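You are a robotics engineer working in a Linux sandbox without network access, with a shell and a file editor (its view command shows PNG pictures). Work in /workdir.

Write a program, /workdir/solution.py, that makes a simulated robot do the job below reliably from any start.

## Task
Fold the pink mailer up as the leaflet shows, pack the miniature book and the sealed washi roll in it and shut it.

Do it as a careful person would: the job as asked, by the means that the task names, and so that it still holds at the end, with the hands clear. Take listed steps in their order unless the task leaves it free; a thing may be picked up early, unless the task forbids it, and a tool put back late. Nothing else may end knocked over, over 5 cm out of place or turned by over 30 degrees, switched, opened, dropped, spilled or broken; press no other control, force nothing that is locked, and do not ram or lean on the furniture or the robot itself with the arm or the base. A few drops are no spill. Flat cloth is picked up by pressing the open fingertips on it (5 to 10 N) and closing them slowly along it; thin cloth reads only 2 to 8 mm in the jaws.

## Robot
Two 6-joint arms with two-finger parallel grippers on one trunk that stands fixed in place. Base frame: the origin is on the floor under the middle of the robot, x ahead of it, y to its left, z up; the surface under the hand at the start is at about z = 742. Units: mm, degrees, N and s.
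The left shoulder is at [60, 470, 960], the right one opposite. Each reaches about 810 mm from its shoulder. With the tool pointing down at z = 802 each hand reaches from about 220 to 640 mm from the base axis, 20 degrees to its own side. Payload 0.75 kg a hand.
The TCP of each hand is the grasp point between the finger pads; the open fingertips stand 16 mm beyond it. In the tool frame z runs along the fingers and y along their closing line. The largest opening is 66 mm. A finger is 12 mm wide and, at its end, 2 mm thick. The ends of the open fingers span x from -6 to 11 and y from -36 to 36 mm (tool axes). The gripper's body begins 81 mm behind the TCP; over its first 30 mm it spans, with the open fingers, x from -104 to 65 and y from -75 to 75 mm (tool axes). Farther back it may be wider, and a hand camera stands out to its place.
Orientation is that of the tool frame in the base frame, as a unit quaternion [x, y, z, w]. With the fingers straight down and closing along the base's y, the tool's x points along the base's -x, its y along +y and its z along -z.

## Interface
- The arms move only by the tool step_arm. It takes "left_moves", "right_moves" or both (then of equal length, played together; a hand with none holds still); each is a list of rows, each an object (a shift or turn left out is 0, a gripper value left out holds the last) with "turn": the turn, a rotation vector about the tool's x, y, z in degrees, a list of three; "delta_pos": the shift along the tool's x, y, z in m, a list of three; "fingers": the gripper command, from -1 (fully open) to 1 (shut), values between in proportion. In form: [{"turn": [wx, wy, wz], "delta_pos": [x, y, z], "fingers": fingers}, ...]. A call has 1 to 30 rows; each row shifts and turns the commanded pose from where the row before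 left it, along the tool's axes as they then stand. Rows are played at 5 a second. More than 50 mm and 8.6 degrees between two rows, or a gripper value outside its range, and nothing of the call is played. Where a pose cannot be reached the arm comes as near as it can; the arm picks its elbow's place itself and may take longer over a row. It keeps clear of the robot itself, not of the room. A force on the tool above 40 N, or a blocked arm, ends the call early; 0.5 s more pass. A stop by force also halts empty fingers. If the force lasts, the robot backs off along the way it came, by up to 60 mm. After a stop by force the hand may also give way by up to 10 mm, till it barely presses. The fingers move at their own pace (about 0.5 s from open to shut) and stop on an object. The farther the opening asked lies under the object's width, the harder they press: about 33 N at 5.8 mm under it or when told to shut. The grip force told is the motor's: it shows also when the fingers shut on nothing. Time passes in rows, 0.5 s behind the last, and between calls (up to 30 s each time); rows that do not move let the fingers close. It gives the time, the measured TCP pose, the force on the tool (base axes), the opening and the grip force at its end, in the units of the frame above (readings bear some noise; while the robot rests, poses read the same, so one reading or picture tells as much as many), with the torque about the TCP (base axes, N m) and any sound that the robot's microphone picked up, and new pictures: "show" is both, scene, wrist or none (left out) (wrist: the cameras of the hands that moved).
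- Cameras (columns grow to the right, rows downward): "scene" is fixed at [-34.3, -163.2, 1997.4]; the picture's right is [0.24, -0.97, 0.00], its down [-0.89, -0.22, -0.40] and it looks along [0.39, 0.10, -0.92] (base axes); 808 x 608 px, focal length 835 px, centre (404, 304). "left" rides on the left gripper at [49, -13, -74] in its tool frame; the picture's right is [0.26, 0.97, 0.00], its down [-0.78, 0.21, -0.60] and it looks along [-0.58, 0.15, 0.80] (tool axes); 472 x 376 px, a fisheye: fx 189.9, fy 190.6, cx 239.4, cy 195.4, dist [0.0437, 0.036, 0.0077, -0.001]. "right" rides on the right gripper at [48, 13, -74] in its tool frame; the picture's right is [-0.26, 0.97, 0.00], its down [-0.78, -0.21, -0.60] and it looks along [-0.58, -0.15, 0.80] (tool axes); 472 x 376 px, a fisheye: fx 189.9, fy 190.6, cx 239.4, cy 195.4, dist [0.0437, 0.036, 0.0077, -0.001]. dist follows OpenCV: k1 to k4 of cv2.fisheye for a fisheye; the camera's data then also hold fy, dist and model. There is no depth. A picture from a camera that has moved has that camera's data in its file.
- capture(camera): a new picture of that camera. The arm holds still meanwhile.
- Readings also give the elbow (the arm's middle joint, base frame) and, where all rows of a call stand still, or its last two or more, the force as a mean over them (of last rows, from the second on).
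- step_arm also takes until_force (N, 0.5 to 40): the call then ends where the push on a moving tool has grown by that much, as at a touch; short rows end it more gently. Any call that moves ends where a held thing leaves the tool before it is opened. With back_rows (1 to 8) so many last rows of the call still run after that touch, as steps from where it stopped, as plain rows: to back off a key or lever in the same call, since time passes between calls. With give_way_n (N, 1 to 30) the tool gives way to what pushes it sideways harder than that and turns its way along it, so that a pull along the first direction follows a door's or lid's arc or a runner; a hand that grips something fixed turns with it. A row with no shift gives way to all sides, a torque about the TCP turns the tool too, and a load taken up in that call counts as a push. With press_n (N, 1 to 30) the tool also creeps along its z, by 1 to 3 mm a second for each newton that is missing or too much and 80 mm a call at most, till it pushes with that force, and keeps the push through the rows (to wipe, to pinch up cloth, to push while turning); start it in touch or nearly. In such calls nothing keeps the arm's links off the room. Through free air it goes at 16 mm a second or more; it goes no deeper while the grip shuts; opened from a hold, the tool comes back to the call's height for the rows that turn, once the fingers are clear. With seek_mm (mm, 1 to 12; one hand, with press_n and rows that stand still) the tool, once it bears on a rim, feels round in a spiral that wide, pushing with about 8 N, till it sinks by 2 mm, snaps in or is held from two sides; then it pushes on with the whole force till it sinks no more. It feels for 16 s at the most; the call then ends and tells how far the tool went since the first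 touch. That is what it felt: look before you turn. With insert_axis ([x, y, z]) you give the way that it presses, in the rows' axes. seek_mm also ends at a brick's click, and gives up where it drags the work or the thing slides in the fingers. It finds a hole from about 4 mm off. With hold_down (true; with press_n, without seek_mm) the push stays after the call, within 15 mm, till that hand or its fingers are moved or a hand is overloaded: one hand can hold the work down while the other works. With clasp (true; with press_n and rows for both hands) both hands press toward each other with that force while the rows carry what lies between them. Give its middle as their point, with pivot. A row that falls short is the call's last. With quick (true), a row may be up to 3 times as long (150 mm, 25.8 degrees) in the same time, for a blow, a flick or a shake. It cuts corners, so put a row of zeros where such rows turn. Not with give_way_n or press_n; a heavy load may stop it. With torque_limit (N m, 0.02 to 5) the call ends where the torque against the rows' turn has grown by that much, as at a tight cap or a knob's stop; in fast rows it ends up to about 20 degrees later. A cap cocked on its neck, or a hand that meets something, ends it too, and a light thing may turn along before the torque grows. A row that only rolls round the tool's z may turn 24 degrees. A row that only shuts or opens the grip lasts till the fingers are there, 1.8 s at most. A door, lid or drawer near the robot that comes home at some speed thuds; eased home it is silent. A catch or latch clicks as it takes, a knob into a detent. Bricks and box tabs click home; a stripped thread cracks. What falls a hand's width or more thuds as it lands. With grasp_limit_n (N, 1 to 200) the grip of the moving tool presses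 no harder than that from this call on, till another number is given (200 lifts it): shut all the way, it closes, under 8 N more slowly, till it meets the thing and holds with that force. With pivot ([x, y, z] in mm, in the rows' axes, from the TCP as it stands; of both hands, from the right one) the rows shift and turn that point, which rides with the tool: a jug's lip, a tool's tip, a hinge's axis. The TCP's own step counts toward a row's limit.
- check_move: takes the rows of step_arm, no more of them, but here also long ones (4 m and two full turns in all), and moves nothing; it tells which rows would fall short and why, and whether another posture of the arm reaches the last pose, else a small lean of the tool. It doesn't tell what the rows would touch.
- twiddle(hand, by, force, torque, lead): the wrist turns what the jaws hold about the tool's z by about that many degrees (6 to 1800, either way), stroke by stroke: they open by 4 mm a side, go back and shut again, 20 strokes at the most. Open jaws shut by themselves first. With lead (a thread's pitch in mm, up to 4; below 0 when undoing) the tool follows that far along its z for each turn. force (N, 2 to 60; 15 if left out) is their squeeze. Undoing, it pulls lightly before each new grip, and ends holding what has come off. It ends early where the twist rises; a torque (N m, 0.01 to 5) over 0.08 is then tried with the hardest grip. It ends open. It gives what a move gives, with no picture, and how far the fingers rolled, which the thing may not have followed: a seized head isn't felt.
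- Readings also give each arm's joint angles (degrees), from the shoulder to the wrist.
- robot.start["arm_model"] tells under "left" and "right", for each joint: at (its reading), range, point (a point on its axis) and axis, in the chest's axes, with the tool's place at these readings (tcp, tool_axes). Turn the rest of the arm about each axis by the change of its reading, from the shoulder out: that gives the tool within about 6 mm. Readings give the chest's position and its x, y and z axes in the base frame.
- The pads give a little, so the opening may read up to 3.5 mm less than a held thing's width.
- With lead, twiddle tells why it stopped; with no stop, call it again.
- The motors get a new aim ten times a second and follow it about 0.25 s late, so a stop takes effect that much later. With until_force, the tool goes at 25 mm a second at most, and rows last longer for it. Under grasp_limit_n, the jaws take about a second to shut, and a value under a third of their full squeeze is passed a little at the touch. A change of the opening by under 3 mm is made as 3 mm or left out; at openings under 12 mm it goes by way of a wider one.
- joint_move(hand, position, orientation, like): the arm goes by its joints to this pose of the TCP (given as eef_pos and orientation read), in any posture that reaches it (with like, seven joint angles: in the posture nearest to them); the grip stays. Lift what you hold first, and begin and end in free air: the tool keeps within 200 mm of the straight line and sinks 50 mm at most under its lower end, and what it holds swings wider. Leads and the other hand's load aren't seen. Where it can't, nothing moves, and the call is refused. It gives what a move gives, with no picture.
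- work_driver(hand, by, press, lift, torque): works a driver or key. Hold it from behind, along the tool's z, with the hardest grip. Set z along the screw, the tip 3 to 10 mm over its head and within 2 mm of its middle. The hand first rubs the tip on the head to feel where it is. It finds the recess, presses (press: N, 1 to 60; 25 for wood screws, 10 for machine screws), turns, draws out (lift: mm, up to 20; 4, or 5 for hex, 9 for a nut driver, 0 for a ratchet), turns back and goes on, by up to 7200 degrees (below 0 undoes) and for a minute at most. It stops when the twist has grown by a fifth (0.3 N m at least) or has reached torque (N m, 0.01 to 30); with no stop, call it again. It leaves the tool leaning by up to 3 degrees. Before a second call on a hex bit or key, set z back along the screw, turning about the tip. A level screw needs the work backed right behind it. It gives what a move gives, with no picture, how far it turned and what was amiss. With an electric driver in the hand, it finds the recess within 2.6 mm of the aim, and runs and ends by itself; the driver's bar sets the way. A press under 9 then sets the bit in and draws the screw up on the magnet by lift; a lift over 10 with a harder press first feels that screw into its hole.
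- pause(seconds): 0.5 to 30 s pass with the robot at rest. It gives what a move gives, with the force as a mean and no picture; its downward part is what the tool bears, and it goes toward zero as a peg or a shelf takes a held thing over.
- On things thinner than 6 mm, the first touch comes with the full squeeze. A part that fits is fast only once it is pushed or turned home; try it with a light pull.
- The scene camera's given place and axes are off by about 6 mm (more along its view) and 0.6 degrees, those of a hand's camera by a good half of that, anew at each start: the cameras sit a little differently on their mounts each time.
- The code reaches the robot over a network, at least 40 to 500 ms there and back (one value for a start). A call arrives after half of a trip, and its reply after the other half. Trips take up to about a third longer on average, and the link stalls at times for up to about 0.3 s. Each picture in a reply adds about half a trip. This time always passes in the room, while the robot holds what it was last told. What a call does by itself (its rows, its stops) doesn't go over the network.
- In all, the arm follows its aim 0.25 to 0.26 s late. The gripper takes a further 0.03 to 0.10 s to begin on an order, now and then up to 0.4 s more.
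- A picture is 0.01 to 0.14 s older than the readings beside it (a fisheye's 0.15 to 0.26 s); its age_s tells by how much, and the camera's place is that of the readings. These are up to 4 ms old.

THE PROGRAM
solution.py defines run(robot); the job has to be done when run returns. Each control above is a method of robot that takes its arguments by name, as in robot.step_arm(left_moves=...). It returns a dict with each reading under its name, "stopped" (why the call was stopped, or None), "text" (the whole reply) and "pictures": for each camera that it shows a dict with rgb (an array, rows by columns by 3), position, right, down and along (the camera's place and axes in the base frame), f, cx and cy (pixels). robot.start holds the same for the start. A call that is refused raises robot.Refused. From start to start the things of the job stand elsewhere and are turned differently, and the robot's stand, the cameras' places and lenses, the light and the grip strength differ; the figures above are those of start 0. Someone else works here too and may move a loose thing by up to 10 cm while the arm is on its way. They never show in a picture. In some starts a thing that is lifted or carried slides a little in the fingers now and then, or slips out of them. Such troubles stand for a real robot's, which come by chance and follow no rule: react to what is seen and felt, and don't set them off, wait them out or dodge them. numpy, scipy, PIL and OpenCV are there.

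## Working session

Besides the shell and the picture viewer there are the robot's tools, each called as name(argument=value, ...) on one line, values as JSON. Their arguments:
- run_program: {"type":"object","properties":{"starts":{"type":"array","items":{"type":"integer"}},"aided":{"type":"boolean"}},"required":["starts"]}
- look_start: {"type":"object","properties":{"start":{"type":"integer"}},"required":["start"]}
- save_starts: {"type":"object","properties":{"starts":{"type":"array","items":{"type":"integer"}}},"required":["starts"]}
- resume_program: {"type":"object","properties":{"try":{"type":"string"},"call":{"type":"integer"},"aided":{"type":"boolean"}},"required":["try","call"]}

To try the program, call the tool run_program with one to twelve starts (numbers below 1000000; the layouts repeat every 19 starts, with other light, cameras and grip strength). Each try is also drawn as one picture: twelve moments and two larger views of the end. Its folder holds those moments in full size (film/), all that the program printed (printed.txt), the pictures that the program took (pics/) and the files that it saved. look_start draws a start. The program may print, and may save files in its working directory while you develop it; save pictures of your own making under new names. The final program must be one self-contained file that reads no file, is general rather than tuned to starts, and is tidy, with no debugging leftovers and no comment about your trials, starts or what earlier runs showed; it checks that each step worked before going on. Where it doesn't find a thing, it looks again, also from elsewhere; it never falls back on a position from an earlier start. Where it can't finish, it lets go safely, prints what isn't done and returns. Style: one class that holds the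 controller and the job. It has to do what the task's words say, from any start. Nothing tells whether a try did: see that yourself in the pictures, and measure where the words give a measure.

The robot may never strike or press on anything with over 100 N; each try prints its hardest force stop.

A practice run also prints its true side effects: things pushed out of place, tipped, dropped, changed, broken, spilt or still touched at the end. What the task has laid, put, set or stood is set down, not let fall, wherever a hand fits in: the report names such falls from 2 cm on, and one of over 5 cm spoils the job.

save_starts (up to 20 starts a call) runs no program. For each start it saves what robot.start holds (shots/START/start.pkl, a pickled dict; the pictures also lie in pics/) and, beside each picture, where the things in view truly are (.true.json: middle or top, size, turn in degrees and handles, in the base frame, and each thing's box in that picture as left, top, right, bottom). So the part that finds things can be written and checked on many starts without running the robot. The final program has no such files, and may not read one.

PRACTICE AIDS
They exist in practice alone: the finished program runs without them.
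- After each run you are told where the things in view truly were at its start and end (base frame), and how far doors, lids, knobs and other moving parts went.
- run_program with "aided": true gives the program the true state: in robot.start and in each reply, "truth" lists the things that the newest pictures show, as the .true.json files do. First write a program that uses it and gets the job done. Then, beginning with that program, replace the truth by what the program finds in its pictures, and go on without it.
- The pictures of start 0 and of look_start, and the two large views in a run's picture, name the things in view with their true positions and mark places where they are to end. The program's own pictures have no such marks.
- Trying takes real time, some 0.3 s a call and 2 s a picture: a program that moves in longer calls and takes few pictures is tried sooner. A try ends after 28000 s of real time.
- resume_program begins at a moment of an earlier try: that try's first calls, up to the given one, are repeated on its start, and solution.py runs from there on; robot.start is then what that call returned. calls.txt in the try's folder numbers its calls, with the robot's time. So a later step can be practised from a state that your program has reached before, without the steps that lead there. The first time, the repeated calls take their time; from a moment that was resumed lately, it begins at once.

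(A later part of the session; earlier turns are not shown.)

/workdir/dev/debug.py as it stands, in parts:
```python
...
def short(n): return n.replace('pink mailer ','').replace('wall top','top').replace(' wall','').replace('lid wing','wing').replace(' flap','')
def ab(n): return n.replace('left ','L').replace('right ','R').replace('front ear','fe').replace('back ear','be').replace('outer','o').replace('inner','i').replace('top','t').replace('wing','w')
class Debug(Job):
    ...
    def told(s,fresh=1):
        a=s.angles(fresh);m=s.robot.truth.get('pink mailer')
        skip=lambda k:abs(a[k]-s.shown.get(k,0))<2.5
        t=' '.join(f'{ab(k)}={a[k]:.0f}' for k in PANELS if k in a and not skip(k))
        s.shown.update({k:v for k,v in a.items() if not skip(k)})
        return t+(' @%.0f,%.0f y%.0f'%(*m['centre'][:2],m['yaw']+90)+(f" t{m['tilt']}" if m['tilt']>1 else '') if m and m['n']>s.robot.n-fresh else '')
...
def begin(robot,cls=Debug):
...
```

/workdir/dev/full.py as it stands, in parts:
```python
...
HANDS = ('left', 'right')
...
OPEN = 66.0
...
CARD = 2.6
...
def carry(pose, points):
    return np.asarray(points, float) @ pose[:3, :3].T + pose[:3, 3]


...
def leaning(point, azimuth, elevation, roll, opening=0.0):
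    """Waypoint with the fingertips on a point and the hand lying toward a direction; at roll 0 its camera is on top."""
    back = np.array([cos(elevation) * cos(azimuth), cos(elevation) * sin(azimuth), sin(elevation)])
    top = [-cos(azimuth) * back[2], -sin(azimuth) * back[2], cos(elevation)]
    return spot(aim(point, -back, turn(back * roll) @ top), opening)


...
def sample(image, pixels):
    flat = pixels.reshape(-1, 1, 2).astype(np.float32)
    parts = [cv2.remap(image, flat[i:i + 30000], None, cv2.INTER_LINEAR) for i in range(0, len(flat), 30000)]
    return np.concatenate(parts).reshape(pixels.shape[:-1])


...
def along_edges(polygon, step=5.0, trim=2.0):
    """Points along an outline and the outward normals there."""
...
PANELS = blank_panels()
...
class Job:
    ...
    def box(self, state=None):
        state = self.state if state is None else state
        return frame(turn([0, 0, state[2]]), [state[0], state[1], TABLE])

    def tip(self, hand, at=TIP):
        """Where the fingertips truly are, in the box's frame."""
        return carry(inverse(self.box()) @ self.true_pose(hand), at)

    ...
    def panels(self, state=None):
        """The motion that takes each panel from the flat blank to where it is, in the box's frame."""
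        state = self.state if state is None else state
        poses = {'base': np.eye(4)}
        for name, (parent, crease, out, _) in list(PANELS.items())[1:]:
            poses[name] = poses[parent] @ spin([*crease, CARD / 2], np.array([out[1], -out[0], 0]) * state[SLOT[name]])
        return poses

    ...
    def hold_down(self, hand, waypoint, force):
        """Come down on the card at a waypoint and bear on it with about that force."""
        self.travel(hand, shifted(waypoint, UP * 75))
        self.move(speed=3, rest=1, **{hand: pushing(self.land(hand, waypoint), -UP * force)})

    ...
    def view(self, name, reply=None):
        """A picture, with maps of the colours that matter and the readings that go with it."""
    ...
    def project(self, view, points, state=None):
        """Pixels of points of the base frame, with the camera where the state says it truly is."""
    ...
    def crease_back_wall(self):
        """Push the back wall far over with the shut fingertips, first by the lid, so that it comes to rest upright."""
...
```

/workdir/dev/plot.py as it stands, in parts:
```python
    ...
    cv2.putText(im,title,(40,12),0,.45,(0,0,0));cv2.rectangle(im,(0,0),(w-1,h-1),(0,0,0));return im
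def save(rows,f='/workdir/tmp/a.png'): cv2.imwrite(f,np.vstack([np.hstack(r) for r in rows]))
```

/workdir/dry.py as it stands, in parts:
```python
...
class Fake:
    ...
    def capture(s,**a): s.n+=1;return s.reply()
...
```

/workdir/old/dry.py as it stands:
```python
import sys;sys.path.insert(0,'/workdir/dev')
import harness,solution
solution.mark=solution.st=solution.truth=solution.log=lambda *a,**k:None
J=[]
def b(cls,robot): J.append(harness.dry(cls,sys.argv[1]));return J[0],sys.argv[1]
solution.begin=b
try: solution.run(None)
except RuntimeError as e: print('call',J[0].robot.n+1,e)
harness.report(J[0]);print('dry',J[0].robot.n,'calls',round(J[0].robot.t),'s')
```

```bash
cd /workdir; cat dev/debug.py; cat dry.py; ls runs | tail -8
```

```text
import pickle,os,glob,json,traceback,sys
from full import *
from scipy.spatial import cKDTree
np.set_printoptions(precision=1,suppress=True,linewidth=200)
class Wrap:
    def __init__(s,r,n=0): s.r=r;s.start=r.start;s.Refused=r.Refused;s.n=n;s.truth={};s.heard=[]
    def __getattr__(s,k):
        f=getattr(s.r,k)
        def g(**a):
            s.n+=1;o=f(**a)
            if o.get('heard'): print(f'   <{s.n}> HEARD',o['heard'])
            for t in o.get('truth',None) or []: s.truth[t['name']]=dict(t,n=s.n)
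            return o
        return g
def short(n): return n.replace('pink mailer ','').replace('wall top','top').replace(' wall','').replace('lid wing','wing').replace(' flap','')
def ab(n): return n.replace('left ','L').replace('right ','R').replace('front ear','fe').replace('back ear','be').replace('outer','o').replace('inner','i').replace('top','t').replace('wing','w')
class Debug(Job):
    LEVEL=1;TRUTH=True
    def audit(s): pass
    def angles(s,fresh=1):
        return {short(k):v['now'] for k,v in s.robot.truth.items() if 'now' in v and v['n']>s.robot.n-fresh}
    def told(s,fresh=1):
        a=s.angles(fresh);m=s.robot.truth.get('pink mailer')
        skip=lambda k:abs(a[k]-s.shown.get(k,0))<2.5
        t=' '.join(f'{ab(k)}={a[k]:.0f}' for k in PANELS if k in a and not skip(k))
        s.shown.update({k:v for k,v in a.items() if not skip(k)})
        return t+(' @%.0f,%.0f y%.0f'%(*m['centre'][:2],m['yaw']+90)+(f" t{m['tilt']}" if m['tilt']>1 else '') if m and m['n']>s.robot.n-fresh else '')
    def note(s,label,hand,level=1):
        if level>s.LEVEL+1: return
        op=s.now[hand+'_opening'];t=''
        if level<=s.LEVEL and s.TRUTH: s.robot.capture(camera=hand);t=s.told()
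        line=f"{' '*level}({s.robot.n}) {label} {s.tip(hand)} op{op} F{(s.box()[:3,:3].T@s.now[hand+'_ft_force']).round().astype(int)} {t}"
        print(line.replace('[ ','[').replace('  ',' ') if level==1 else '~'+line)
    def keep(s,picture,reply):
        if not getattr(s,'dump',0): return
        p=dict(reply['pictures'][picture['name']])
        pickle.dump(dict(name=picture['name'],picture=p,now={k:v for k,v in s.now.items() if k not in('pictures','truth')},state=s.state.copy(),spread=s.spread.copy(),
                         truth={k:dict(v) for k,v in s.robot.truth.items()},n=s.robot.n,chain=s.chain,where=[f.name for f in traceback.extract_stack()[-6:-2]]),open(f'view{s.robot.n:03}{picture["name"][0]}.pkl','wb'))
    def looked(s,fits):
        a=s.angles(3);d=' '.join(f'{ab(k)}{s.state[SLOT[k]]:.0f}/{a[k]:.0f}' for k in a if k in SLOT and abs(s.state[SLOT[k]]-a[k])>4)
        print(f' ({s.robot.n}) look',' '.join(str(f).replace(' ','') for f in fits),s.state[:3],s.told(3),'| off '+d if d else '')
    def peek(s,hand):
        s.view(hand)
        if s.TRUTH: s.view('scene')
        print(f' ({s.robot.n}) after',traceback.extract_stack()[-2].name,s.told(2))
    def found(s,label,name,score,place):
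        t=[v for k,v in s.robot.truth.items() if k.endswith(name) and 'centre' in v and ('miniature' in k or 'washi' in k)]
        print(f' ({s.robot.n})',label,name,round(score,2),np.array(place),*((t[0]['centre'],t[0]['yaw'],t[0]['tilt']) if t else ()))
    def mark(s,name):
        r=s.robot;s.now=r.pause(seconds=.5)
        d={k:v for k,v in s.__dict__.items() if k not in('robot','now')}
        key=f"{s.now['clock']}_{s.now['left_eef_pos']}_{s.now['right_eef_pos']}".replace(' ','')
        pickle.dump((name,r.n,d),open(f'/workdir/marks/{key}.pkl','wb'));print('MARK',name,'call',r.n,'t',round(s.now['clock']))
def begin(robot,cls=Debug):
    s=robot.start
    if s['clock']==0:
        j=cls(Wrap(robot));j.shown={};return j,None
    def dist(f):
        c,l,r=map(eval,os.path.basename(f)[:-4].split('_'))
        return abs(c-s['clock'])*3+np.linalg.norm(np.r_[l,r]-np.r_[s['left_eef_pos'],s['right_eef_pos']])
    f=min(glob.glob('/workdir/marks/*.pkl'),key=dist)
    name,n,d=pickle.load(open(f,'rb'));print('RESUME',name,round(dist(f),1))
    j=cls.__new__(cls);j.__dict__.update(d);j.robot=Wrap(robot,n);j.now=s
    return j,name
def go(robot,until=None,level=1,dump=1,truth=True):
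    j,at=begin(robot);j.LEVEL=level;j.dump=dump;j.TRUTH=truth
    names=list(j.STEPS)
    try:
        for name in names[names.index(at) if at else 0:]:
            if name!=at and name!=names[0]: j.mark(name)
            if name==until: break
            getattr(j,name)()
    except RuntimeError as e:
        print('FAILED',e,[f.name for f in traceback.extract_tb(e.__traceback__)][1:])
    j.robot.capture(camera='scene');j.shown={};print('END',j.told())
import sys;sys.path.insert(0,'/workdir/dev')
from debug import *
import io,contextlib
def _box(x,y,z,s=12):
    g=[np.linspace(a,b,max(2,int((b-a)/s)+1)) for a,b in(x,y,z)]
    P=np.stack(np.meshgrid(*g,indexing='ij'),-1);m=np.ones(P.shape[:3],bool);m[1:-1,1:-1,1:-1]=0
    return P[m]
BODY=np.vstack([_box((-35,33),(-75,75),(-105,-70)),_box((33,62),(-22,22),(-95,-72)),_box((-108,-35),(-23,23),(-150,-85)),_box((-35,35),(-35,35),(-230,-105))])
F=np.array([(2.5*max(0,1-d/80)+x*min(2.7+.42*d,28),y*min(1.5+.52*d,28),16-d) for d in(0,6,12,18,25,32,39,46,56,66,76) for x in(-1,0,1) for y in(0,1)])
def fingers(op): return np.vstack([F+[0,op/2,0],F*[1,-1,1]-[0,op/2,0]])
class Fake:
    class Refused(Exception): pass
    def __init__(s,start): s.n=0;s.t=0;s.start=start;s.truth={};s.width=None
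    def reply(s):
        j=s.j;o={'stopped':None,'text':'','clock':s.t,'pictures':{},'heard':'click, click'}
        for h in HANDS:
            q=j.plan.get(h,np.array(s.start[h+'_joint angles'])[JOINTS]);X=j.forward(h,q)[0]
            where=[f.name for f in traceback.extract_stack()]
            w=next((v for k,v in dict(lever=58,fold_ear=7,hold_front=2,hold_side=8.5,seat_wall=8.5,crease_tuck=2,pick=j.width,bear=j.width).items() if k in where),0)
            o.update({h+'_eef_pos':X[:3,3].tolist(),h+'_orientation':Rotation.from_matrix(X[:3,:3]).as_quat().tolist(),h+'_joint angles':np.insert(q,2,0).tolist(),h+'_ft_force':[0,0,0],h+'_opening':j.opening[h] or w})
        return o
    def step_arm(s,**a):
        s.n+=1
        for h in HANDS:
            for r in a.get(h+'_moves',[]):
                if np.linalg.norm(r.get('delta_pos',[0]))>.05 or np.linalg.norm(r.get('turn',[0]))>8.6: s.j.flag('ROW TOO LONG',0,1)
        s.t+=.5+.2*max(len(a.get(h+'_moves',[])) for h in HANDS);return s.reply()
    def joint_move(s,hand,position,orientation,like):
        s.j.plan[hand]=s.j.posture(hand,frame(Rotation.from_quat(orientation).as_matrix(),position));return s.reply()
    def capture(s,**a): s.n+=1;return s.reply()
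    pause=capture
class Dry(Job):
    note=keep=looked=peek=found=learn_lag=lambda *a:None
    def view(s,*a): return None
    def fit(s,*a): return 100,.2
    def find_blank(s,v): return (.9,*s.blank)
    def match(s,name,view,centre,reach,cell,floor=0): s.width=THINGS[name]['width']-1;return (.9,*s.things[name])
    def set_down(s,name,w):
        Job.set_down(s,name,w);X=s.box()@w[0];s.things[name]=(*carry(X,TIP)[:2],np.degrees(np.arctan2(X[1,1],X[0,1])))
    def flag(s,what,v,limit):
        if v<limit:
            names=[f.name for f in traceback.extract_stack() if f.filename.endswith('full.py') and f.name not in('row','rows','move','bear','attempt','<lambda>')]
            k=('.'.join(names[-2:] if names[-1] in('travel','sweep','land','hold','rise','hold_down','feel','unwind') else names[-1:]),what);s.flags[k]=min(s.flags.get(k,999),v)
    def audit(s):
        if len(s.goal)<2: return
        c={h:carry(s.goal[h],np.vstack([BODY,fingers(s.opening[h])])) for h in HANDS}
        if np.linalg.norm(s.goal['left'][:3,3]-s.goal['right'][:3,3])<330: s.flag('hands',cKDTree(c['left']).query(c['right'])[0].min(),12)
        for h in HANDS:
            if s.last.get(h) is s.goal[h]: continue
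            s.last[h]=s.goal[h];P=c[h];q=s.plan[h];L=s.chain[h]['limits'];pts=s.forward(h,q)[2]
            s.flag(h[0]+' low',P[:len(BODY),2].min()-TABLE,9);s.flag(h[0]+' x',P[P[:,2]<860,0].min(initial=999),184)
            s.flag(h[0]+' reach',610-np.linalg.norm(pts[4]-pts[1]),15);s.flag(h[0]+' j5',abs(q[4]),12);s.flag(h[0]+' lim',np.minimum(q-L[:,0],L[:,1]-q).min(),6)
            if CARDS:
                where=[f.name for f in traceback.extract_stack()]
                Q=carry(inverse(s.box()),P if 'pack' in where else P[:len(BODY)])
                for n,X in s.panels().items():
                    if n=='base': continue
                    o=np.array(PANELS[n][3]);l=carry(inverse(X),Q)
                    s.flag(h[0]+' '+ab(n),np.linalg.norm(l-np.clip(l,[*o.min(0),0],[*o.max(0),CARD]),axis=1).min(),9 if 'pack' in where else 4)
            for o in s.obstacles:
                Q=carry(o[1],P);d=np.linalg.norm(Q-np.clip(Q,-o[2],o[2]),axis=1).min();s.flag(h[0]+' '+o[0],d,8)
CARDS='-c' in sys.argv
def dry(k):
    st=pickle.load(open(f'/workdir/shots/{k}/start.pkl','rb'));T=json.load(open(f'/workdir/shots/{k}/pics/000_scene.true.json'))['things']
    r=Fake(st);j=r.j=Dry(r);N={t['name']:t for t in T};m=N['pink mailer']
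    j.blank=(*m['centre'][:2],m['yaw']+90);j.things={n:(*N[f]['centre'][:2],N[f]['yaw']) for n,f in(('book','miniature book'),('roll','sealed washi roll'))}
    j.flags={};j.last={};j.width=0
    j.obstacles=[(t['name'][-7:],inverse(frame(turn([0,0,t.get('yaw',0)]),t['centre'])),np.array(t['size'])/2) for t in T if 'centre' in t and len(t.get('size',[]))==3 and not any(w in t['name'] for w in('mailer','miniature','washi'))]
    try:
        for name in j.STEPS: getattr(j,name)()
        e=''
    except RuntimeError as x: e=f'FAILED {x} {[f.name for f in traceback.extract_tb(x.__traceback__)][1:]}'
    return k,e,j.flags,r.n,round(r.t)
if __name__=='__main__':
    from multiprocessing import Pool
    ks=[int(a) for a in sys.argv[1:] if a.isdigit()] or range(19)
    R=Pool(min(len(ks),os.cpu_count())).map(dry,ks);A={}
    for k,e,f,n,t in R:
        if e: print(k,e)
        for key,v in f.items(): A.setdefault(key,[]).append((round(v),k))
    for key,v in A.items(): print(*key,'min',min(v),'n',len(v))
    print('calls',R[0][3],'time',R[0][4])
055_start10
056_start10
057_start10
058_start10
059_start10
060_start10
061_start1
061_start4
```

```bash
cd /workdir; cut -c1-200 runs/061_start1/printed.txt | sed -n 1,110p; echo; cut -c1-200 runs/061_start4/printed.txt | sed -n 1,40p
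```

```text
 (9) look 0.92 (238,0.1) (140,0.15) (125,0.17) (81,0.17) (86,0.21) (137,0.18) (139,0.16) (163,0.2) (147,0.12) (78,0.47) (65,0.27) (127,0.35) (137,0.14) [322.1  26.9   6.5]  @318,32 y7 
MARK make_room call 10 t 30
 (14) find book 0.64 [ 524. -156.   -9.] [523.0, -151.0, 751.0] 172.0 0
 (17) near book 0.78 [ 525. -158.   -9.] [523.0, -151.0, 751.0] 172.0 0
 (19) near book 0.79 [ 525. -158.   -9.] [523.0, -151.0, 751.0] 172.0 0
 (23) taken [180.5 -207.6  3.9] op51.3 F[-3 -2 4] @318,32 y7
 (28) down [-105.6 -447.7  4.4] op51.3 F[0 0 2] @318,32 y7
 (32) aside book 0.73 [ 266. -430.  -90.] [268.0, -426.0, 749.0] -89.0 0
 (35) look (113,0.3) (116,0.11) [322.4  27.    6.6]  @318,32 y7 
MARK slide_blank call 36 t 74
 (47) look (146,0.21) (118,0.19) [368.9 -89.1   0.5]  @367,-85 y1 
MARK bend_edges call 49 t 101
~  (55) pressed [  1.7 178.9   4.6] op66.0 F[ 1  0 25] 
~  (56) shut [  1.6 179.1   4.5] op65.6 F[ 0  2 26] 
 (58) tilted [ 0.8 169.4 24.1] op59.2 F[-1 5 20] Lt=9 Li=34 @368,-86 y1
 (62) look (199,0.19) (109,0.14) [359.7 -83.4  -2.4] Lt=-1 Li=12 @356,-79 y-2 
~  (67) pressed [  -0.7 -177.4    1.8] op66.0 F[ 1  1 19] 
~  (68) shut [  -0.8 -177.1    1.8] op65.3 F[ 1  0 22] 
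 (70) tilted [ -0.3 -167.3  25. ] op59.5 F[-3 -5 19] Rt=8 Ri=43 @357,-77 y-2
 (74) look (204,0.19) (51,0.28) [359.8 -77.5  -2.2] Rt=1 Ri=18 @356,-73 y-2 
~  (79) pressed [  78.7 -106.     1.9] op57.5 F[-3 -3 21] 
~  (80) shut [  78.6 -105.7    1.9] op56.1 F[-1 -1 22] 
 (82) tilted [76.3 -94.9 11.6] op26.9 F[2 3 8] Rbe=8 @353,-79 y-2
 (86) look (217,0.18) (89,0.26) [362.1 -76.4  -2.3]  @359,-72 y-2 
~  (91) pressed [ -79.  -104.4    2.1] op57.5 F[ 1  0 20] 
~  (92) shut [ -79.  -104.3    2.1] op56.8 F[ 1  0 22] 
 (94) tilted [-78.8 -97.9 19.3] op52.7 F[0 -3 18] Rfe=43 @360,-70 y-2
 (98) look (208,0.2) (118,0.24) [362.5 -74.6  -3. ] Rfe=18 @360,-70 y-2 
MARK lift_walls call 99 t 224
 (112) corner 1.0 88.2 [99. -69.2 28.7] op66.0 F[-5 -9 4] Rbe=29 @360,-70 y-2
~  (113) 12 f2.0 b1.9 [ 89.  -69.4  35. ] op66.0 F[ 5  1 -7] 
~  (114) 25 f3.7 b2.0 [ 77.6 -72.   41.3] op66.0 F[  6  -2 -10] 
~  (115) 38 f5.6 b0.3 [ 65.5 -76.3  47.5] op66.0 F[  6  -1 -10] 
~  (116) 50 f5.9 b-0.2 [ 54.  -80.4  50.3] op66.0 F[ 5 -4 -2] 
~  (117) 62 f5.7 b-1.1 [ 42.4 -83.5  51.2] op66.0 F[ 5 -5 -1] 
~  (118) 75 f5.0 b-2.3 [ 30.7 -86.4  49.2] op66.0 F[ 5 -2 -1] 
~  (119) 88 f3.9 b-2.6 [ 20.6 -86.6  43.7] op66.0 F[ 6  0 -6] 
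~  (120) 100 f2.8 b0.6 [ 14.6 -87.2  44.7] op66.0 F[ 7  0 -6] 
 (126) look (35,0.05) (102,0.16) [361.  -76.1  -3. ] back=44 Rbe=15 @359,-70 y-3 | off Rbe8/15
 (138) corner 1.6 85.4 [-98.1 -66.5 28.6] op66.0 F[-1 -5 2] Rfe=34 @359,-70 y-3
~  (139) 12 f2.0 b1.6 [-95.7 -66.2  36.5] op66.0 F[ -1   0 -11] 
~  (140) 25 f3.5 b3.4 [-91.6 -66.8  43.9] op66.0 F[ -2  -2 -11] 
~  (141) 38 f6.0 b1.7 [-83.7 -67.5  53.3] op66.0 F[ -4  -3 -11] 
~  (142) 50 f6.9 b-2.2 [-72.  -68.4  61.9] op66.0 F[-7 -5 -1] 
~  (143) 62 f5.9 b-2.2 [-62.5 -69.7  66.9] op66.0 F[-6 -4 -2] 
~  (144) 75 f4.9 b-0.4 [-53.4 -70.7  68.4] op66.0 F[-7 -4  0] 
~  (145) 88 f4.8 b-1.1 [-41.8 -72.   69.6] op66.0 F[-7 -6  1] 
~  (146) 100 f4.3 b-0.1 [-31.5 -72.5  69.6] op66.0 F[-7 -4  2] 
 (152) look (81,0.21) (123,0.2) [366.  -74.4  -0.1] front=46 Rfe=20 @365,-70 y0 | off Rfe16/20
MARK crease_walls call 153 t 322
~  (161) 60 f0.5 b-3.0 [ 95.5 -61.3  73.6] op0.0 F[ 7  2 -4] 
~  (162) 75 f0.0 b-3.2 [ 75.7 -62.8  83.9] op0.0 F[ 5  3 -4] 
~  (163) 90 f0.0 b-5.0 [ 51.8 -63.3  90.4] op0.0 F[ 6  3 -4] 
~  (164) 102 f0.0 b-3.2 [ 34.6 -63.3  90.7] op0.0 F[ 6  2 -4] 
~  (165) 114 f0.0 b-4.2 [ 18.5 -64.5  77.5] op0.0 F[ 5  1 -4] 
~  (166) 126 f0.0 b-4.3 [  8.8 -63.8  61. ] op0.0 F[ 5  2 -3] 
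~  (167) 138 f1.0 b-3.8 [  4.3 -63.1  44.7] op0.0 F[ 5  2 -2] 
~  (168) 148 f0.0 b-2.1 [  4.5 -64.   33. ] op0.0 F[ 5  3 -4] 
~  (169) 158 f0.0 b-1.5 [ -0.3 -63.5  24.6] op0.0 F[ 6  3 -4] 
~  (170) 166 f0.0 b-0.9 [ -3.6 -63.2  17.6] op0.0 F[ 5  3 -2] 
~  (171) 166 f0.0 b-0.8 [ -3.6 -63.2  17.7] op0.0 F[ 4  2 -4] 
 (175) after crease_back_wall  @376,-74 y3
~  (179) 60 f0.5 b1.0 [-70.   21.1  45.3] op26.2 F[ 1  1 -4] 
~  (180) 75 f0.8 b1.0 [-57.   20.   53.3] op26.2 F[ 2  5 -2] 
~  (181) 90 f1.2 b1.1 [-43.7  19.5  56.1] op26.2 F[ 3  4 -3] 
~  (182) 102 f1.6 b0.1 [-32.1  19.   55.7] op26.2 F[ 1 -1  2] 
~  (183) 114 f1.6 b-0.5 [-21.3  19.8  52.8] op26.2 F[-2 -3  2] 
~  (184) 126 f1.4 b0.3 [-12.5  20.2  48. ] op26.2 F[-3 -2  2] 
~  (185) 138 f1.6 b-0.0 [-4.5 19.6 40.3] op26.2 F[-2 -3  2] 
~  (186) 144 f1.6 b-0.5 [-0.9 19.5 35.7] op26.2 F[-2 -4  3] 
~  (187) 148 f1.2 b0.9 [ 0.2 20.2 33.9] op26.2 F[-2 -4  2] 
~  (188) 152 f1.9 b0.9 [ 2.7 19.  31.2] op26.2 F[-3 -1  2] 
~  (189) 156 f2.5 b-0.3 [ 4.1 18.9 26.7] op26.2 F[-2 -2  1] 
 (194) after crease_front_wall front=38 back=28 @376,-74 y3
MARK fold_ears call 195 t 402
~  (198) 0 f0.5 b-4.3 [  56.1 -123.3   21.6] op6.8 F[ 4  0 -4] 
~  (199) 20 f0.0 b-3.1 [  50.9 -122.2   22.2] op21.4 F[ 3  0 -4] 
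~  (200) 38 f0.0 b-3.5 [  44.7 -117.2   22.2] op33.0 F[ 3  0 -5] 
~  (201) 55 f0.0 b-3.7 [  39.3 -109.2   26.3] op41.5 F[0 0 2] 
~  (202) 72 f0.0 b-2.8 [ 36.8 -98.6  34.8] op47.3 F[0 1 3] 
~  (203) 90 f0.0 b-2.3 [ 37.4 -85.5  39.4] op50.3 F[-3 -1  2] 
~  (204) 106 f0.0 b-1.1 [ 37.2 -74.4  41. ] op47.3 F[-2 -2  3] 
~  (205) half [ 38.7 -65.1  40.4] op26.9 F[-1 -1  2] 
 (207) pinched [46.9 -65.6 40.4] op0.0 F[-3 -1 2] Rbe=10 @375,-73 y3
 (212) after fold_ear  @375,-73 y3
~  (215) 0 f0.5 b0.4 [ -60.8 -124.2   23.3] op7.1 F[-3 -2  3] 
~  (216) 20 f0.7 b-0.4 [ -53.1 -122.    24.4] op20.7 F[-3 -2  2] 
~  (217) 38 f0.4 b-0.4 [ -46.9 -116.6   25. ] op33.3 F[-3 -3  3] 
~  (218) 55 f0.0 b1.1 [ -44.5 -108.3   29.7] op41.5 F[-3 -2  3] 
~  (219) 72 f1.4 b-0.5 [-40.4 -97.   40.2] op47.9 F[-2 -3  3] 
~  (220) 90 f0.8 b-0.2 [-40.5 -85.   44.2] op48.3 F[-3 -3  3] 
~  (221) 106 f0.6 b7.4 [-38.3 -81.3  41.7] op48.6 F[ -5 -13   4] 
~  (222) half [-47.1 -67.3  41.4] op23.1 F[-3 -4  3] 
 (224) pinched [-47.5 -67.5 42.3] op5.4 F[8 7 1] front=83 Lt=4 Rfe=2 @372,-73 y2 t4
 (229) after fold_ear front=46 Lt=-1 Rfe=23 @372,-73 y2
 (233) look (25,0.47) (70,0.74) [372.7 -77.4   1.2]  @372,-73 y2 | off Rfe90/23 Rbe88/11 Lbe-17/0 Lfe-19/-1 front72/46
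 (238) held [-56.9 -33.  38.9] op0.0 F[-2 -1 2] @372,-73 y2
 (243) look (28,0.75) [356.5 -96.9  -3.8] front=40 @371,-73 y2 | off Rfe90/23 Rbe88/11 Lbe-17/0 back88/31 Lfe-21/-1 front71/40
~  (246) 0 f0.5 b-4.3 [ 56.  125.4  17. ] op6.5 F[ 6 -3 -4] 
~  (247) 20 f0.0 b-2.1 [ 50.9 124.9  17.3] op21.1 F[ 5 -3 -3] 
~  (248) 38 f0.0 b-1.6 [ 45.2 119.4  17.8] op32.6 F[ 6 -2 -4] 
~  (249) 55 f0.0 b-0.8 [ 41.6 111.2  25.3] op41.8 F[ 1 -1  2] 
~  (250) 72 f0.0 b-0.4 [ 38.4 100.6  33.7] op47.6 F[2 0 2] 
~  (251) 90 f0.0 b-0.4 [38.1 87.4 37.8] op47.6 F[-4  2  2] 
~  (252) 106 f0.0 b0.4 [36.7 75.9 38.6] op47.6 F[-4  3  3] 
~  (253) half [35.8 66.3 38.3] op32.3 F[-5  3  3] 
 (255) pinched [45.5 67.1 39.8] op0.0 F[-4 1 3] Rfe=21 @349,-90 y-3
 (260) after fold_ear  @349,-90 y-3
~  (263) 0 f0.5 b0.5 [-63.1 126.3  17.9] op2.0 F[-3  2  3] 
~  (264) 20 f0.7 b-0.8 [-55.2 122.9  23.9] op14.6 F[-3  2  3] 

 (9) look 0.9 (216,0.1) (113,0.12) (123,0.17) (65,0.16) (81,0.22) (114,0.18) (159,0.24) (153,0.13) (165,0.1) (64,0.53) (79,0.15) (136,0.22) (142,0.18) [355.8 -85.8  14.7]  @354,-84 y15 
MARK make_room call 10 t 29
 (14) find book 0.5 [ 498. -376.   36.] [502.0, -374.0, 751.0] 37.0 0
 (17) near book 0.78 [ 502.  -375.    37.5] [502.0, -374.0, 751.0] 37.0 0
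 (19) near book 0.79 [ 502.  -376.    37.5] [502.0, -374.0, 751.0] 37.0 0
 (23) taken [ 65. -316.   5.5] op51.1 F[-4 1 3] @354,-84 y15
 (28) down [-173.1 -309.8  5.4] op51.1 F[1 0 6] @354,-84 y15
 (32) aside book 0.79 [ 269. -429.  -90.] [269.0, -428.0, 751.0] 90.0 0
 (35) look (134,0.2) (127,0.23) [355.7 -86.1  15. ]  @354,-84 y15 
MARK slide_blank call 36 t 65
 (47) look (115,0.17) (137,0.14) [359.8 -90.3  11.1]  @357,-89 y11 
 (59) look (124,0.18) (145,0.14) [361.2 -94.    8.8]  @359,-92 y9 
 (71) look (123,0.17) (146,0.11) [362.9 -93.4   7.6]  @361,-92 y8 
 (83) look (122,0.17) (149,0.11) [364.6 -93.2   6.8]  @363,-91 y7 
FAILED the blank does not follow the fingers ['slide_blank']
END  @363,-91 y7
```

```bash
cd /workdir; ls runs/061_start1 | head -80 | tr '\n' ' '; ls runs/061_start1/pics | tr '\n' ' ' | cut -c1-1500; ls tmp | tr '\n' ' '
```

```text
calls.txt film film.png pics printed.txt solution.py view003s.pkl view004l.pkl view004r.pkl view005l.pkl view005r.pkl view006l.pkl view006r.pkl view007l.pkl view007r.pkl view008l.pkl view008r.pkl view009l.pkl view009r.pkl view013r.pkl view014s.pkl view017r.pkl view019r.pkl view032r.pkl view034l.pkl view035r.pkl view046l.pkl view047r.pkl view061l.pkl view062r.pkl view073l.pkl view074r.pkl view085l.pkl view086r.pkl view097l.pkl view098r.pkl view125l.pkl view126r.pkl view151l.pkl view152r.pkl view174r.pkl view175s.pkl view193r.pkl view194s.pkl view211r.pkl view212s.pkl view228r.pkl view229s.pkl view232l.pkl view233r.pkl view243l.pkl view259l.pkl view260s.pkl view276l.pkl view277s.pkl view278l.pkl view296l.pkl view297s.pkl view311l.pkl view312s.pkl view332l.pkl view333s.pkl view337l.pkl view338r.pkl view349r.pkl view367r.pkl view368s.pkl view381r.pkl view382s.pkl view402r.pkl view403s.pkl view410l.pkl view411r.pkl view415l.pkl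 view416s.pkl view419l.pkl view421l.pkl view431l.pkl view440l.pkl view444r.pkl 000_left.json 000_left.png 000_right.json 000_right.png 000_scene.json 000_scene.png 003_scene.json 003_scene.png 004_left.json 004_left.png 004_right.json 004_right.png 005_left.json 005_left.png 005_right.json 005_right.png 007_left.json 007_left.png 007_right.json 007_right.png 008_left.json 008_left.png 008_right.json 008_right.png 010_left.json 010_left.png 010_right.json 010_right.png 011_left.json 011_left.png 011_right.json 011_right.png 017_right.json 017_right.png 018_scene.json 018_scene.png 022_right.json 022_right.png 025_right.json 025_right.png 030_right.json 030_right.png 036_right.json 036_right.png 041_right.json 041_right.png 044_left.json 044_left.png 045_right.json 045_right.png 059_left.json 059_left.png 060_right.json 060_right.png 075_left.json 075_left.png 079_left.json 079_left.png 080_right.json 080_right.png 090_right.json 090_right.png 094_left.json 094_left.png 095_right.json 095_right.png 105_right.json 105_right.png 108_left.json 108_left.png 110_right.json 110_right.png 120_right.json 120_right.png 123_left.json 123_left.png 124_right.json 124_right.png 140_right.json 140_right.png 155_left.json 155_left.png 156_right.json 156_right.png 169_right.json 169_right.png 184_left.json 184_left.png 185_right.json 185_right.png 209_right.json 209_right.png 210_scene.json 210_scene.png 229_right.json 229_right.png 230_scene.json 230_scene.png 244_right.json 244_right.png 248_right.json 248_right.png 249_scene.json 249_scene.png 261_right.json 261_right
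a.png all1.png all2.png an1.py an10.py an11.py an12.py an2.py an3.py an4.py an5.py an6.py an7.py an8.py an9.py avg.npy avg.png blank.png cal6.pkl d1.py d10.py d11.py d12.py d13.py d14.py d15.py d16.py d17.py d2.py d3.py d4.py d5.py d6.py d7.py d8.py d9.py exp_front.py find.py geo.py lab.py lay.py lay2.py leaf.png mont.py occ_open.npy occ_shut.npy rect.py res3.pkl sol58.py views9.pkl 
```

```bash
cd /workdir; cat > dev/views.py <<'EOF'
import sys;sys.path.insert(0,'/workdir/dev')
from debug import *
class Off(Job):
    note=keep=looked=peek=found=audit=lambda *a:None
def load(f,cls=Off):
    d=pickle.load(open(f,'rb'));j=cls.__new__(cls);j.chain=d['chain'];j.state=d['state'].copy();j.spread=d['spread'].copy();j.now=d['now']
    v=j.view(d['name'],dict(pictures={d['name']:d['picture']}));return j,v,d
def true_angles(d,fresh=1): return {short(k):v['now'] for k,v in d['truth'].items() if 'now' in v and v['n']>d['n']-fresh}
def overlay(j,v,scale=2,state=None):
    im=cv2.resize(np.ascontiguousarray(v['rgb'][...,::-1]),None,fx=scale,fy=scale,interpolation=cv2.INTER_CUBIC)
    for n,X in j.panels(state).items():
        p=along_edges(PANELS[n][3],3,0)[0]
        px=(j.project(v,carry(j.box(state)@X,p),state)+.5)*scale-.5
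        for q in px:
            if np.abs(q).max()<5000: cv2.circle(im,tuple(np.round(q).astype(int)),1,(255,80,0),-1)
    if v['name']=='scene':
        c=(j.project(v,carry(j.box(),[[50,0,0]]))[0]*scale).astype(int);im=im[max(0,c[1]-376):c[1]+376,max(0,c[0]-472):c[0]+472]
        im=cv2.resize(im,(944,752))
    return im
if __name__=='__main__':
    ims=[]
    for f in sys.argv[1:]:
        j,v,d=load(f);im=overlay(j,v);cv2.putText(im,os.path.basename(f),(8,24),0,.8,(0,255,255),2);ims.append(im)
        print(os.path.basename(f),d['where'][-2:],j.state[:3],{ab(k):round(a) for k,a in true_angles(d).items() if abs(a)>3})
    if len(ims)%2 and len(ims)>1: ims.append(ims[0]*0)
    out=np.vstack([np.hstack(ims[i:i+2]) for i in range(0,len(ims),2)])
    s=min(1,1500/out.shape[1]);cv2.imwrite('/workdir/tmp/a.png',cv2.resize(out,None,fx=s,fy=s,interpolation=cv2.INTER_AREA))
EOF
cd runs/061_start1; python3 ../../dev/views.py view151l.pkl view152r.pkl view174r.pkl view175s.pkl
```

```text
view151l.pkl ['lift_wall', 'look'] [361.  -76.1  -3. ] {'Ri': 18, 'Rfe': 20, 'back': 43, 'front': 46}
view152r.pkl ['lift_wall', 'look'] [365.9 -73.5   0.1] {'Ri': 18, 'Rfe': 20, 'back': 43, 'front': 46}
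view174r.pkl ['crease_back_wall', 'peek'] [366.  -74.4  -0.1] {'Ri': 18, 'Li': 10, 'Rfe': 20, 'Rbe': 14}
view175s.pkl ['crease_back_wall', 'peek'] [366.  -74.4  -0.1] {'Ri': 18, 'Li': 10, 'Rfe': 20, 'Rbe': 14}
```

View /workdir/tmp/a.png

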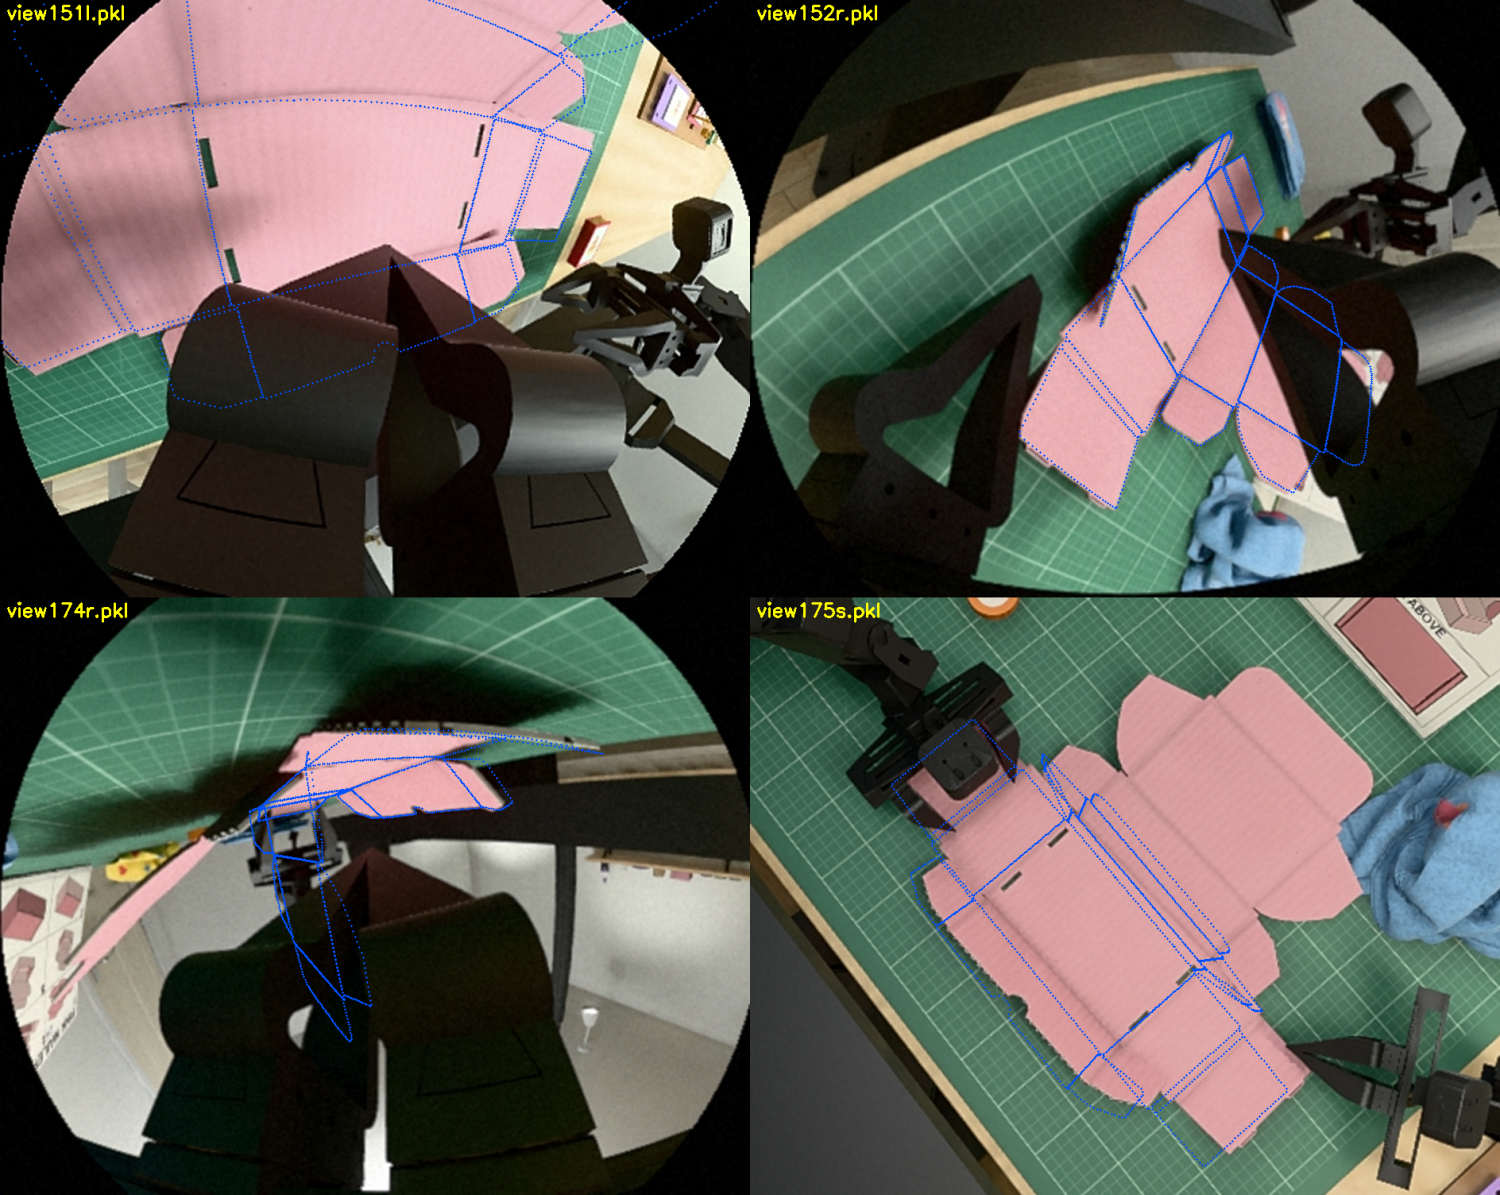

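```bash
cd /workdir; cat >> dev/debug.py <<'EOF'
def trace(j,hand='right',scene=False):
    """Print the truth after every move."""
    old=j.move
    def move(*a,**k):
        old(*a,**k);j.robot.capture(camera='scene' if scene else hand)
        print(f'  ({j.robot.n})',traceback.extract_stack()[-2].name,traceback.extract_stack()[-2].lineno,*[f"{h[0]}{j.tip(h)} F{np.round(j.now[h+'_ft_force'])}" for h in HANDS if h in k],j.told())
    j.move=move
EOF
cat > solution.py <<'EOF'
import sys; sys.path.insert(0,'/workdir/dev')
from debug import *
def run(robot):
    j,at=begin(robot);j.dump=0;j.LEVEL=0;trace(j,scene=True)
    j.hold_down('left', leaning([0, 144, CARD + 1.5], 90, 50, 180, OPEN), 22)
    def stop(*a,**k): raise RuntimeError
    j.sweep=stop
    try: j.crease_back_wall()
    except RuntimeError: pass
    j.robot.capture(camera='right')
EOF
```

```text
(no output)
```

resume_program(try="runs/061_start1", call=153, aided=true)

```text
start 1: the program ran to its end; ended at 344 s after 15 calls; force stops 0; side effects: mailer left roll is still touched; mailer left inner is still touched; mailer right dust is still touched; picture: runs/062_start1/film.png
truly, at the start (base frame, mm): pink mailer middle [318.0, 32.0, 743.0], turned -83.0 degrees; miniature book middle [523.0, -151.0, 751.0], turned 172.0 degrees; pink mailer inside top [322.0, 32.0, 745.0], turned -83.0 degrees; sealed washi roll middle [498.0, 223.0, 750.0], turned -109.0 degrees; pink mailer left back ear middle [386.0, 150.0, 743.0], turned to 0.0 degrees (shut 90.0, open 0.0); pink mailer left wall top middle [300.0, 181.0, 743.0], turned to 0.0 degrees (shut 90.0, open 0.0); pink mailer left outer wall middle [304.0, 149.0, 743.0], turned to -0.0 degrees (shut 90.0,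 open 0.0); pink mailer left inner wall middle [296.0, 213.0, 743.0], turned to 0.0 degrees (shut 90.0, open 0.0); pink mailer left lid wing middle [471.0, 150.0, 743.0], turned to 0.0 degrees (shut 90.0, open 0.0); pink mailer back wall middle [401.0, 42.0, 743.0], turned to -0.0 degrees (shut 90.0, open 0.0); pink mailer left front ear middle [223.0, 130.0, 743.0], turned to -0.0 degrees (shut 90.0, open 0.0); pink mailer right inner wall middle [341.0, -150.0, 743.0], turned to 0.0 degrees (shut 90.0, open 0.0); pink mailer right wall top middle [337.0, -118.0, 743.0], turned to 0.0 degrees (shut 90.0, open 0.0); pink mailer right outer wall middle [333.0, -85.0, 743.0], turned to -0.0 degrees (shut 90.0, open 0.0); pink mailer lid middle [482.0, 52.0, 743.0], turned to -0.0 degrees (shut 90.0, open 0.0); pink mailer right front ear middle [250.0, -86.0, 743.0], turned to -0.0 degrees (shut 90.0, open 0.0)
truly, at the end (base frame, mm): pink mailer middle [376.0, -74.0, 744.0], turned -87.0 degrees; miniature book middle [268.0, -426.0, 749.0], turned -89.0 degrees; pink mailer inside top [380.0, -74.0, 745.0], turned -87.0 degrees; sealed washi roll middle [498.0, 223.0, 750.0], turned -109.0 degrees; pink mailer left wall top middle [368.0, 77.0, 743.0], turned to -0.6 degrees (shut 90.0, open 0.0); pink mailer left inner wall middle [366.0, 108.0, 749.0], turned to 10.7 degrees (shut 90.0, open 0.0); pink mailer left outer wall middle [369.0, 44.0, 744.0], turned to -0.0 degrees (shut 90.0, open 0.0); pink mailer right lid wing middle [537.0, -163.0, 792.0], turned to -1.7 degrees (shut 90.0, open 0.0); pink mailer right back ear middle [459.0, -177.0, 761.0], turned to 14.6 degrees (shut 90.0, open 0.0); pink mailer left front ear middle [296.0, 30.0, 763.0],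 turned to 0.5 degrees (shut 90.0, open 0.0); pink mailer lid middle [530.0, -65.0, 793.0], turned to -0.7 degrees (shut 90.0, open 0.0); pink mailer left back ear middle [449.0, 39.0, 756.0], turned to 0.2 degrees (shut 90.0, open 0.0); pink mailer back wall middle [457.0, -69.0, 757.0], turned to 26.6 degrees (shut 90.0, open 0.0); pink mailer right outer wall middle [383.0, -192.0, 744.0], turned to 0.6 degrees (shut 90.0, open 0.0); pink mailer tuck flap middle [600.0, -61.0, 827.0], turned to 0.0 degrees (shut 90.0, open 0.0); pink mailer right wall top middle [385.0, -225.0, 744.0], turned to 0.0 degrees (shut 90.0, open 0.0)
truly, parts that move: pink mailer left back ear turns from 90 (shut) to 0 (open) degrees: 0 at the start, 0 to 0.2 on the way, 0.2 at the end; pink mailer left wall top turns from 90 (shut) to 0 (open) degrees: 0 at the start, -0.9 to 9.6 on the way, -0.6 at the end; pink mailer left outer wall turns from 90 (shut) to 0 (open) degrees: -0 at the start, -0.1 to 0.3 on the way, -0 at the end; pink mailer left inner wall turns from 90 (shut) to 0 (open) degrees: 0 at the start, 0 to 33.9 on the way, 10.7 at the end; pink mailer left lid wing turns from 90 (shut) to 0 (open) degrees: 0 at the start, 0 to 0.6 on the way, 0.6 at the end; pink mailer back wall turns from 90 (shut) to 0 (open) degrees: -0 at the start, -0.1 to 96 on the way, 26.6 at the end; pink mailer left front ear turns from 90 (shut) to 0 (open) degrees: -0 at the start, -0 to 0.5 on the way, 0.5 at the end; pink mailer right inner wall turns from 90 (shut) to 0 (open) degrees: 0 at the start, 0 to 43.3 on the way, 17.9 at the end
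RESUME crease_walls 0.2
  (155) travel 447 l[ -1.2 144.8  77. ] F[ 4. -4. -3.]  @365,-70 y0
  (157) land 467 l[ -0.6 145.7  24.5] F[-3.  3.  2.]  @365,-70 y0
  (159) land 468 l[  0.6 146.3  10.1] F[-2.  2.  3.]  @365,-70 y0
  (161) feel 461 l[  3.9 142.3   7.3] F[-7.  8. 17.]  @369,-74 y1
  (163) hold_down 474 l[  3.7 142.9   7.6] F[ 5. -6. 26.]  @368,-74 y0
  (165) travel 447 r[ 122.7 -166.1   58.6] F[-4.  0.  3.]  @368,-74 y0
  (167) crease_back_wall 864 r[119.4 -63.1  59.7] F[-4. -1.  3.] back=27 @376,-74 y3
```

```bash
cd /workdir
cat > tmp/col.py <<'EOF'
import sys;sys.path.insert(0,'/workdir/dev')
from views import *
rows=[]
for k in range(0,19,1):
    st=pickle.load(open(f'/workdir/shots/{k}/start.pkl','rb'));T=json.load(open(f'/workdir/shots/{k}/pics/000_scene.true.json'))['things']
    m=[t for t in T if t['name']=='pink mailer'][0];j=Off(type('R',(),dict(start=st)));j.state[:3]=(*m['centre'][:2],m['yaw']+90)
    o=[]
    for n in('scene','left','right'):
        v=j.view(n,st);rgb=v['rgb'].astype(np.float32);r,g,b=cv2.split(np.log(cv2.GaussianBlur(rgb,(0,0),1)+20))
        P=carry(j.box(),[[u,w,2] for u in range(-30,200,10) for w in range(-50,51,10)]);px=j.project(v,P)
        R,Y,L=(sample(a,px) for a in(r-g,g-b,g));ok=(L>4.4)&(R>.1)
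        o.append(f"{np.median(R[ok]):.2f},{np.median(Y[ok]):.2f},{np.median(L[ok]):.1f}" if ok.sum()>5 else '-')
    print(k,*o)
EOF
python3 tmp/col.py
```

```text
0 0.27,-0.09,5.0 0.25,-0.03,5.4 0.28,-0.07,5.1
1 0.28,-0.01,5.2 0.20,-0.04,5.3 0.27,-0.02,5.3
2 0.25,-0.03,5.3 0.26,-0.03,5.3 0.28,-0.03,5.1
3 0.29,-0.06,5.1 0.24,-0.06,5.4 0.28,-0.06,5.1
4 0.34,-0.01,5.1 - 0.32,-0.03,5.1
5 0.28,0.01,5.3 0.21,0.02,5.4 0.29,0.02,5.3
6 0.26,-0.04,5.1 - 0.28,-0.03,5.2
7 0.29,-0.06,5.1 - 0.29,-0.04,5.3
8 0.26,-0.05,5.1 0.24,-0.05,5.3 -
9 0.29,-0.04,5.1 0.23,-0.06,5.3 0.26,-0.07,5.2
10 0.30,-0.01,5.2 0.29,-0.02,5.3 0.31,-0.05,5.0
11 0.30,-0.01,5.3 0.22,-0.03,5.3 0.29,0.00,5.2
12 0.26,-0.04,5.1 - 0.31,-0.04,5.1
13 0.24,-0.07,5.1 0.25,-0.05,5.2 0.24,-0.07,5.2
14 0.32,-0.03,5.2 0.27,-0.02,5.1 0.30,-0.00,5.2
15 0.30,-0.02,5.2 - 0.16,0.00,5.5
16 0.32,-0.02,5.1 0.29,-0.02,5.3 0.28,-0.05,5.2
17 0.29,-0.00,5.1 0.33,0.04,5.2 0.27,0.03,4.8
18 0.27,-0.10,5.0 0.26,-0.07,5.3 0.28,-0.08,4.9
```

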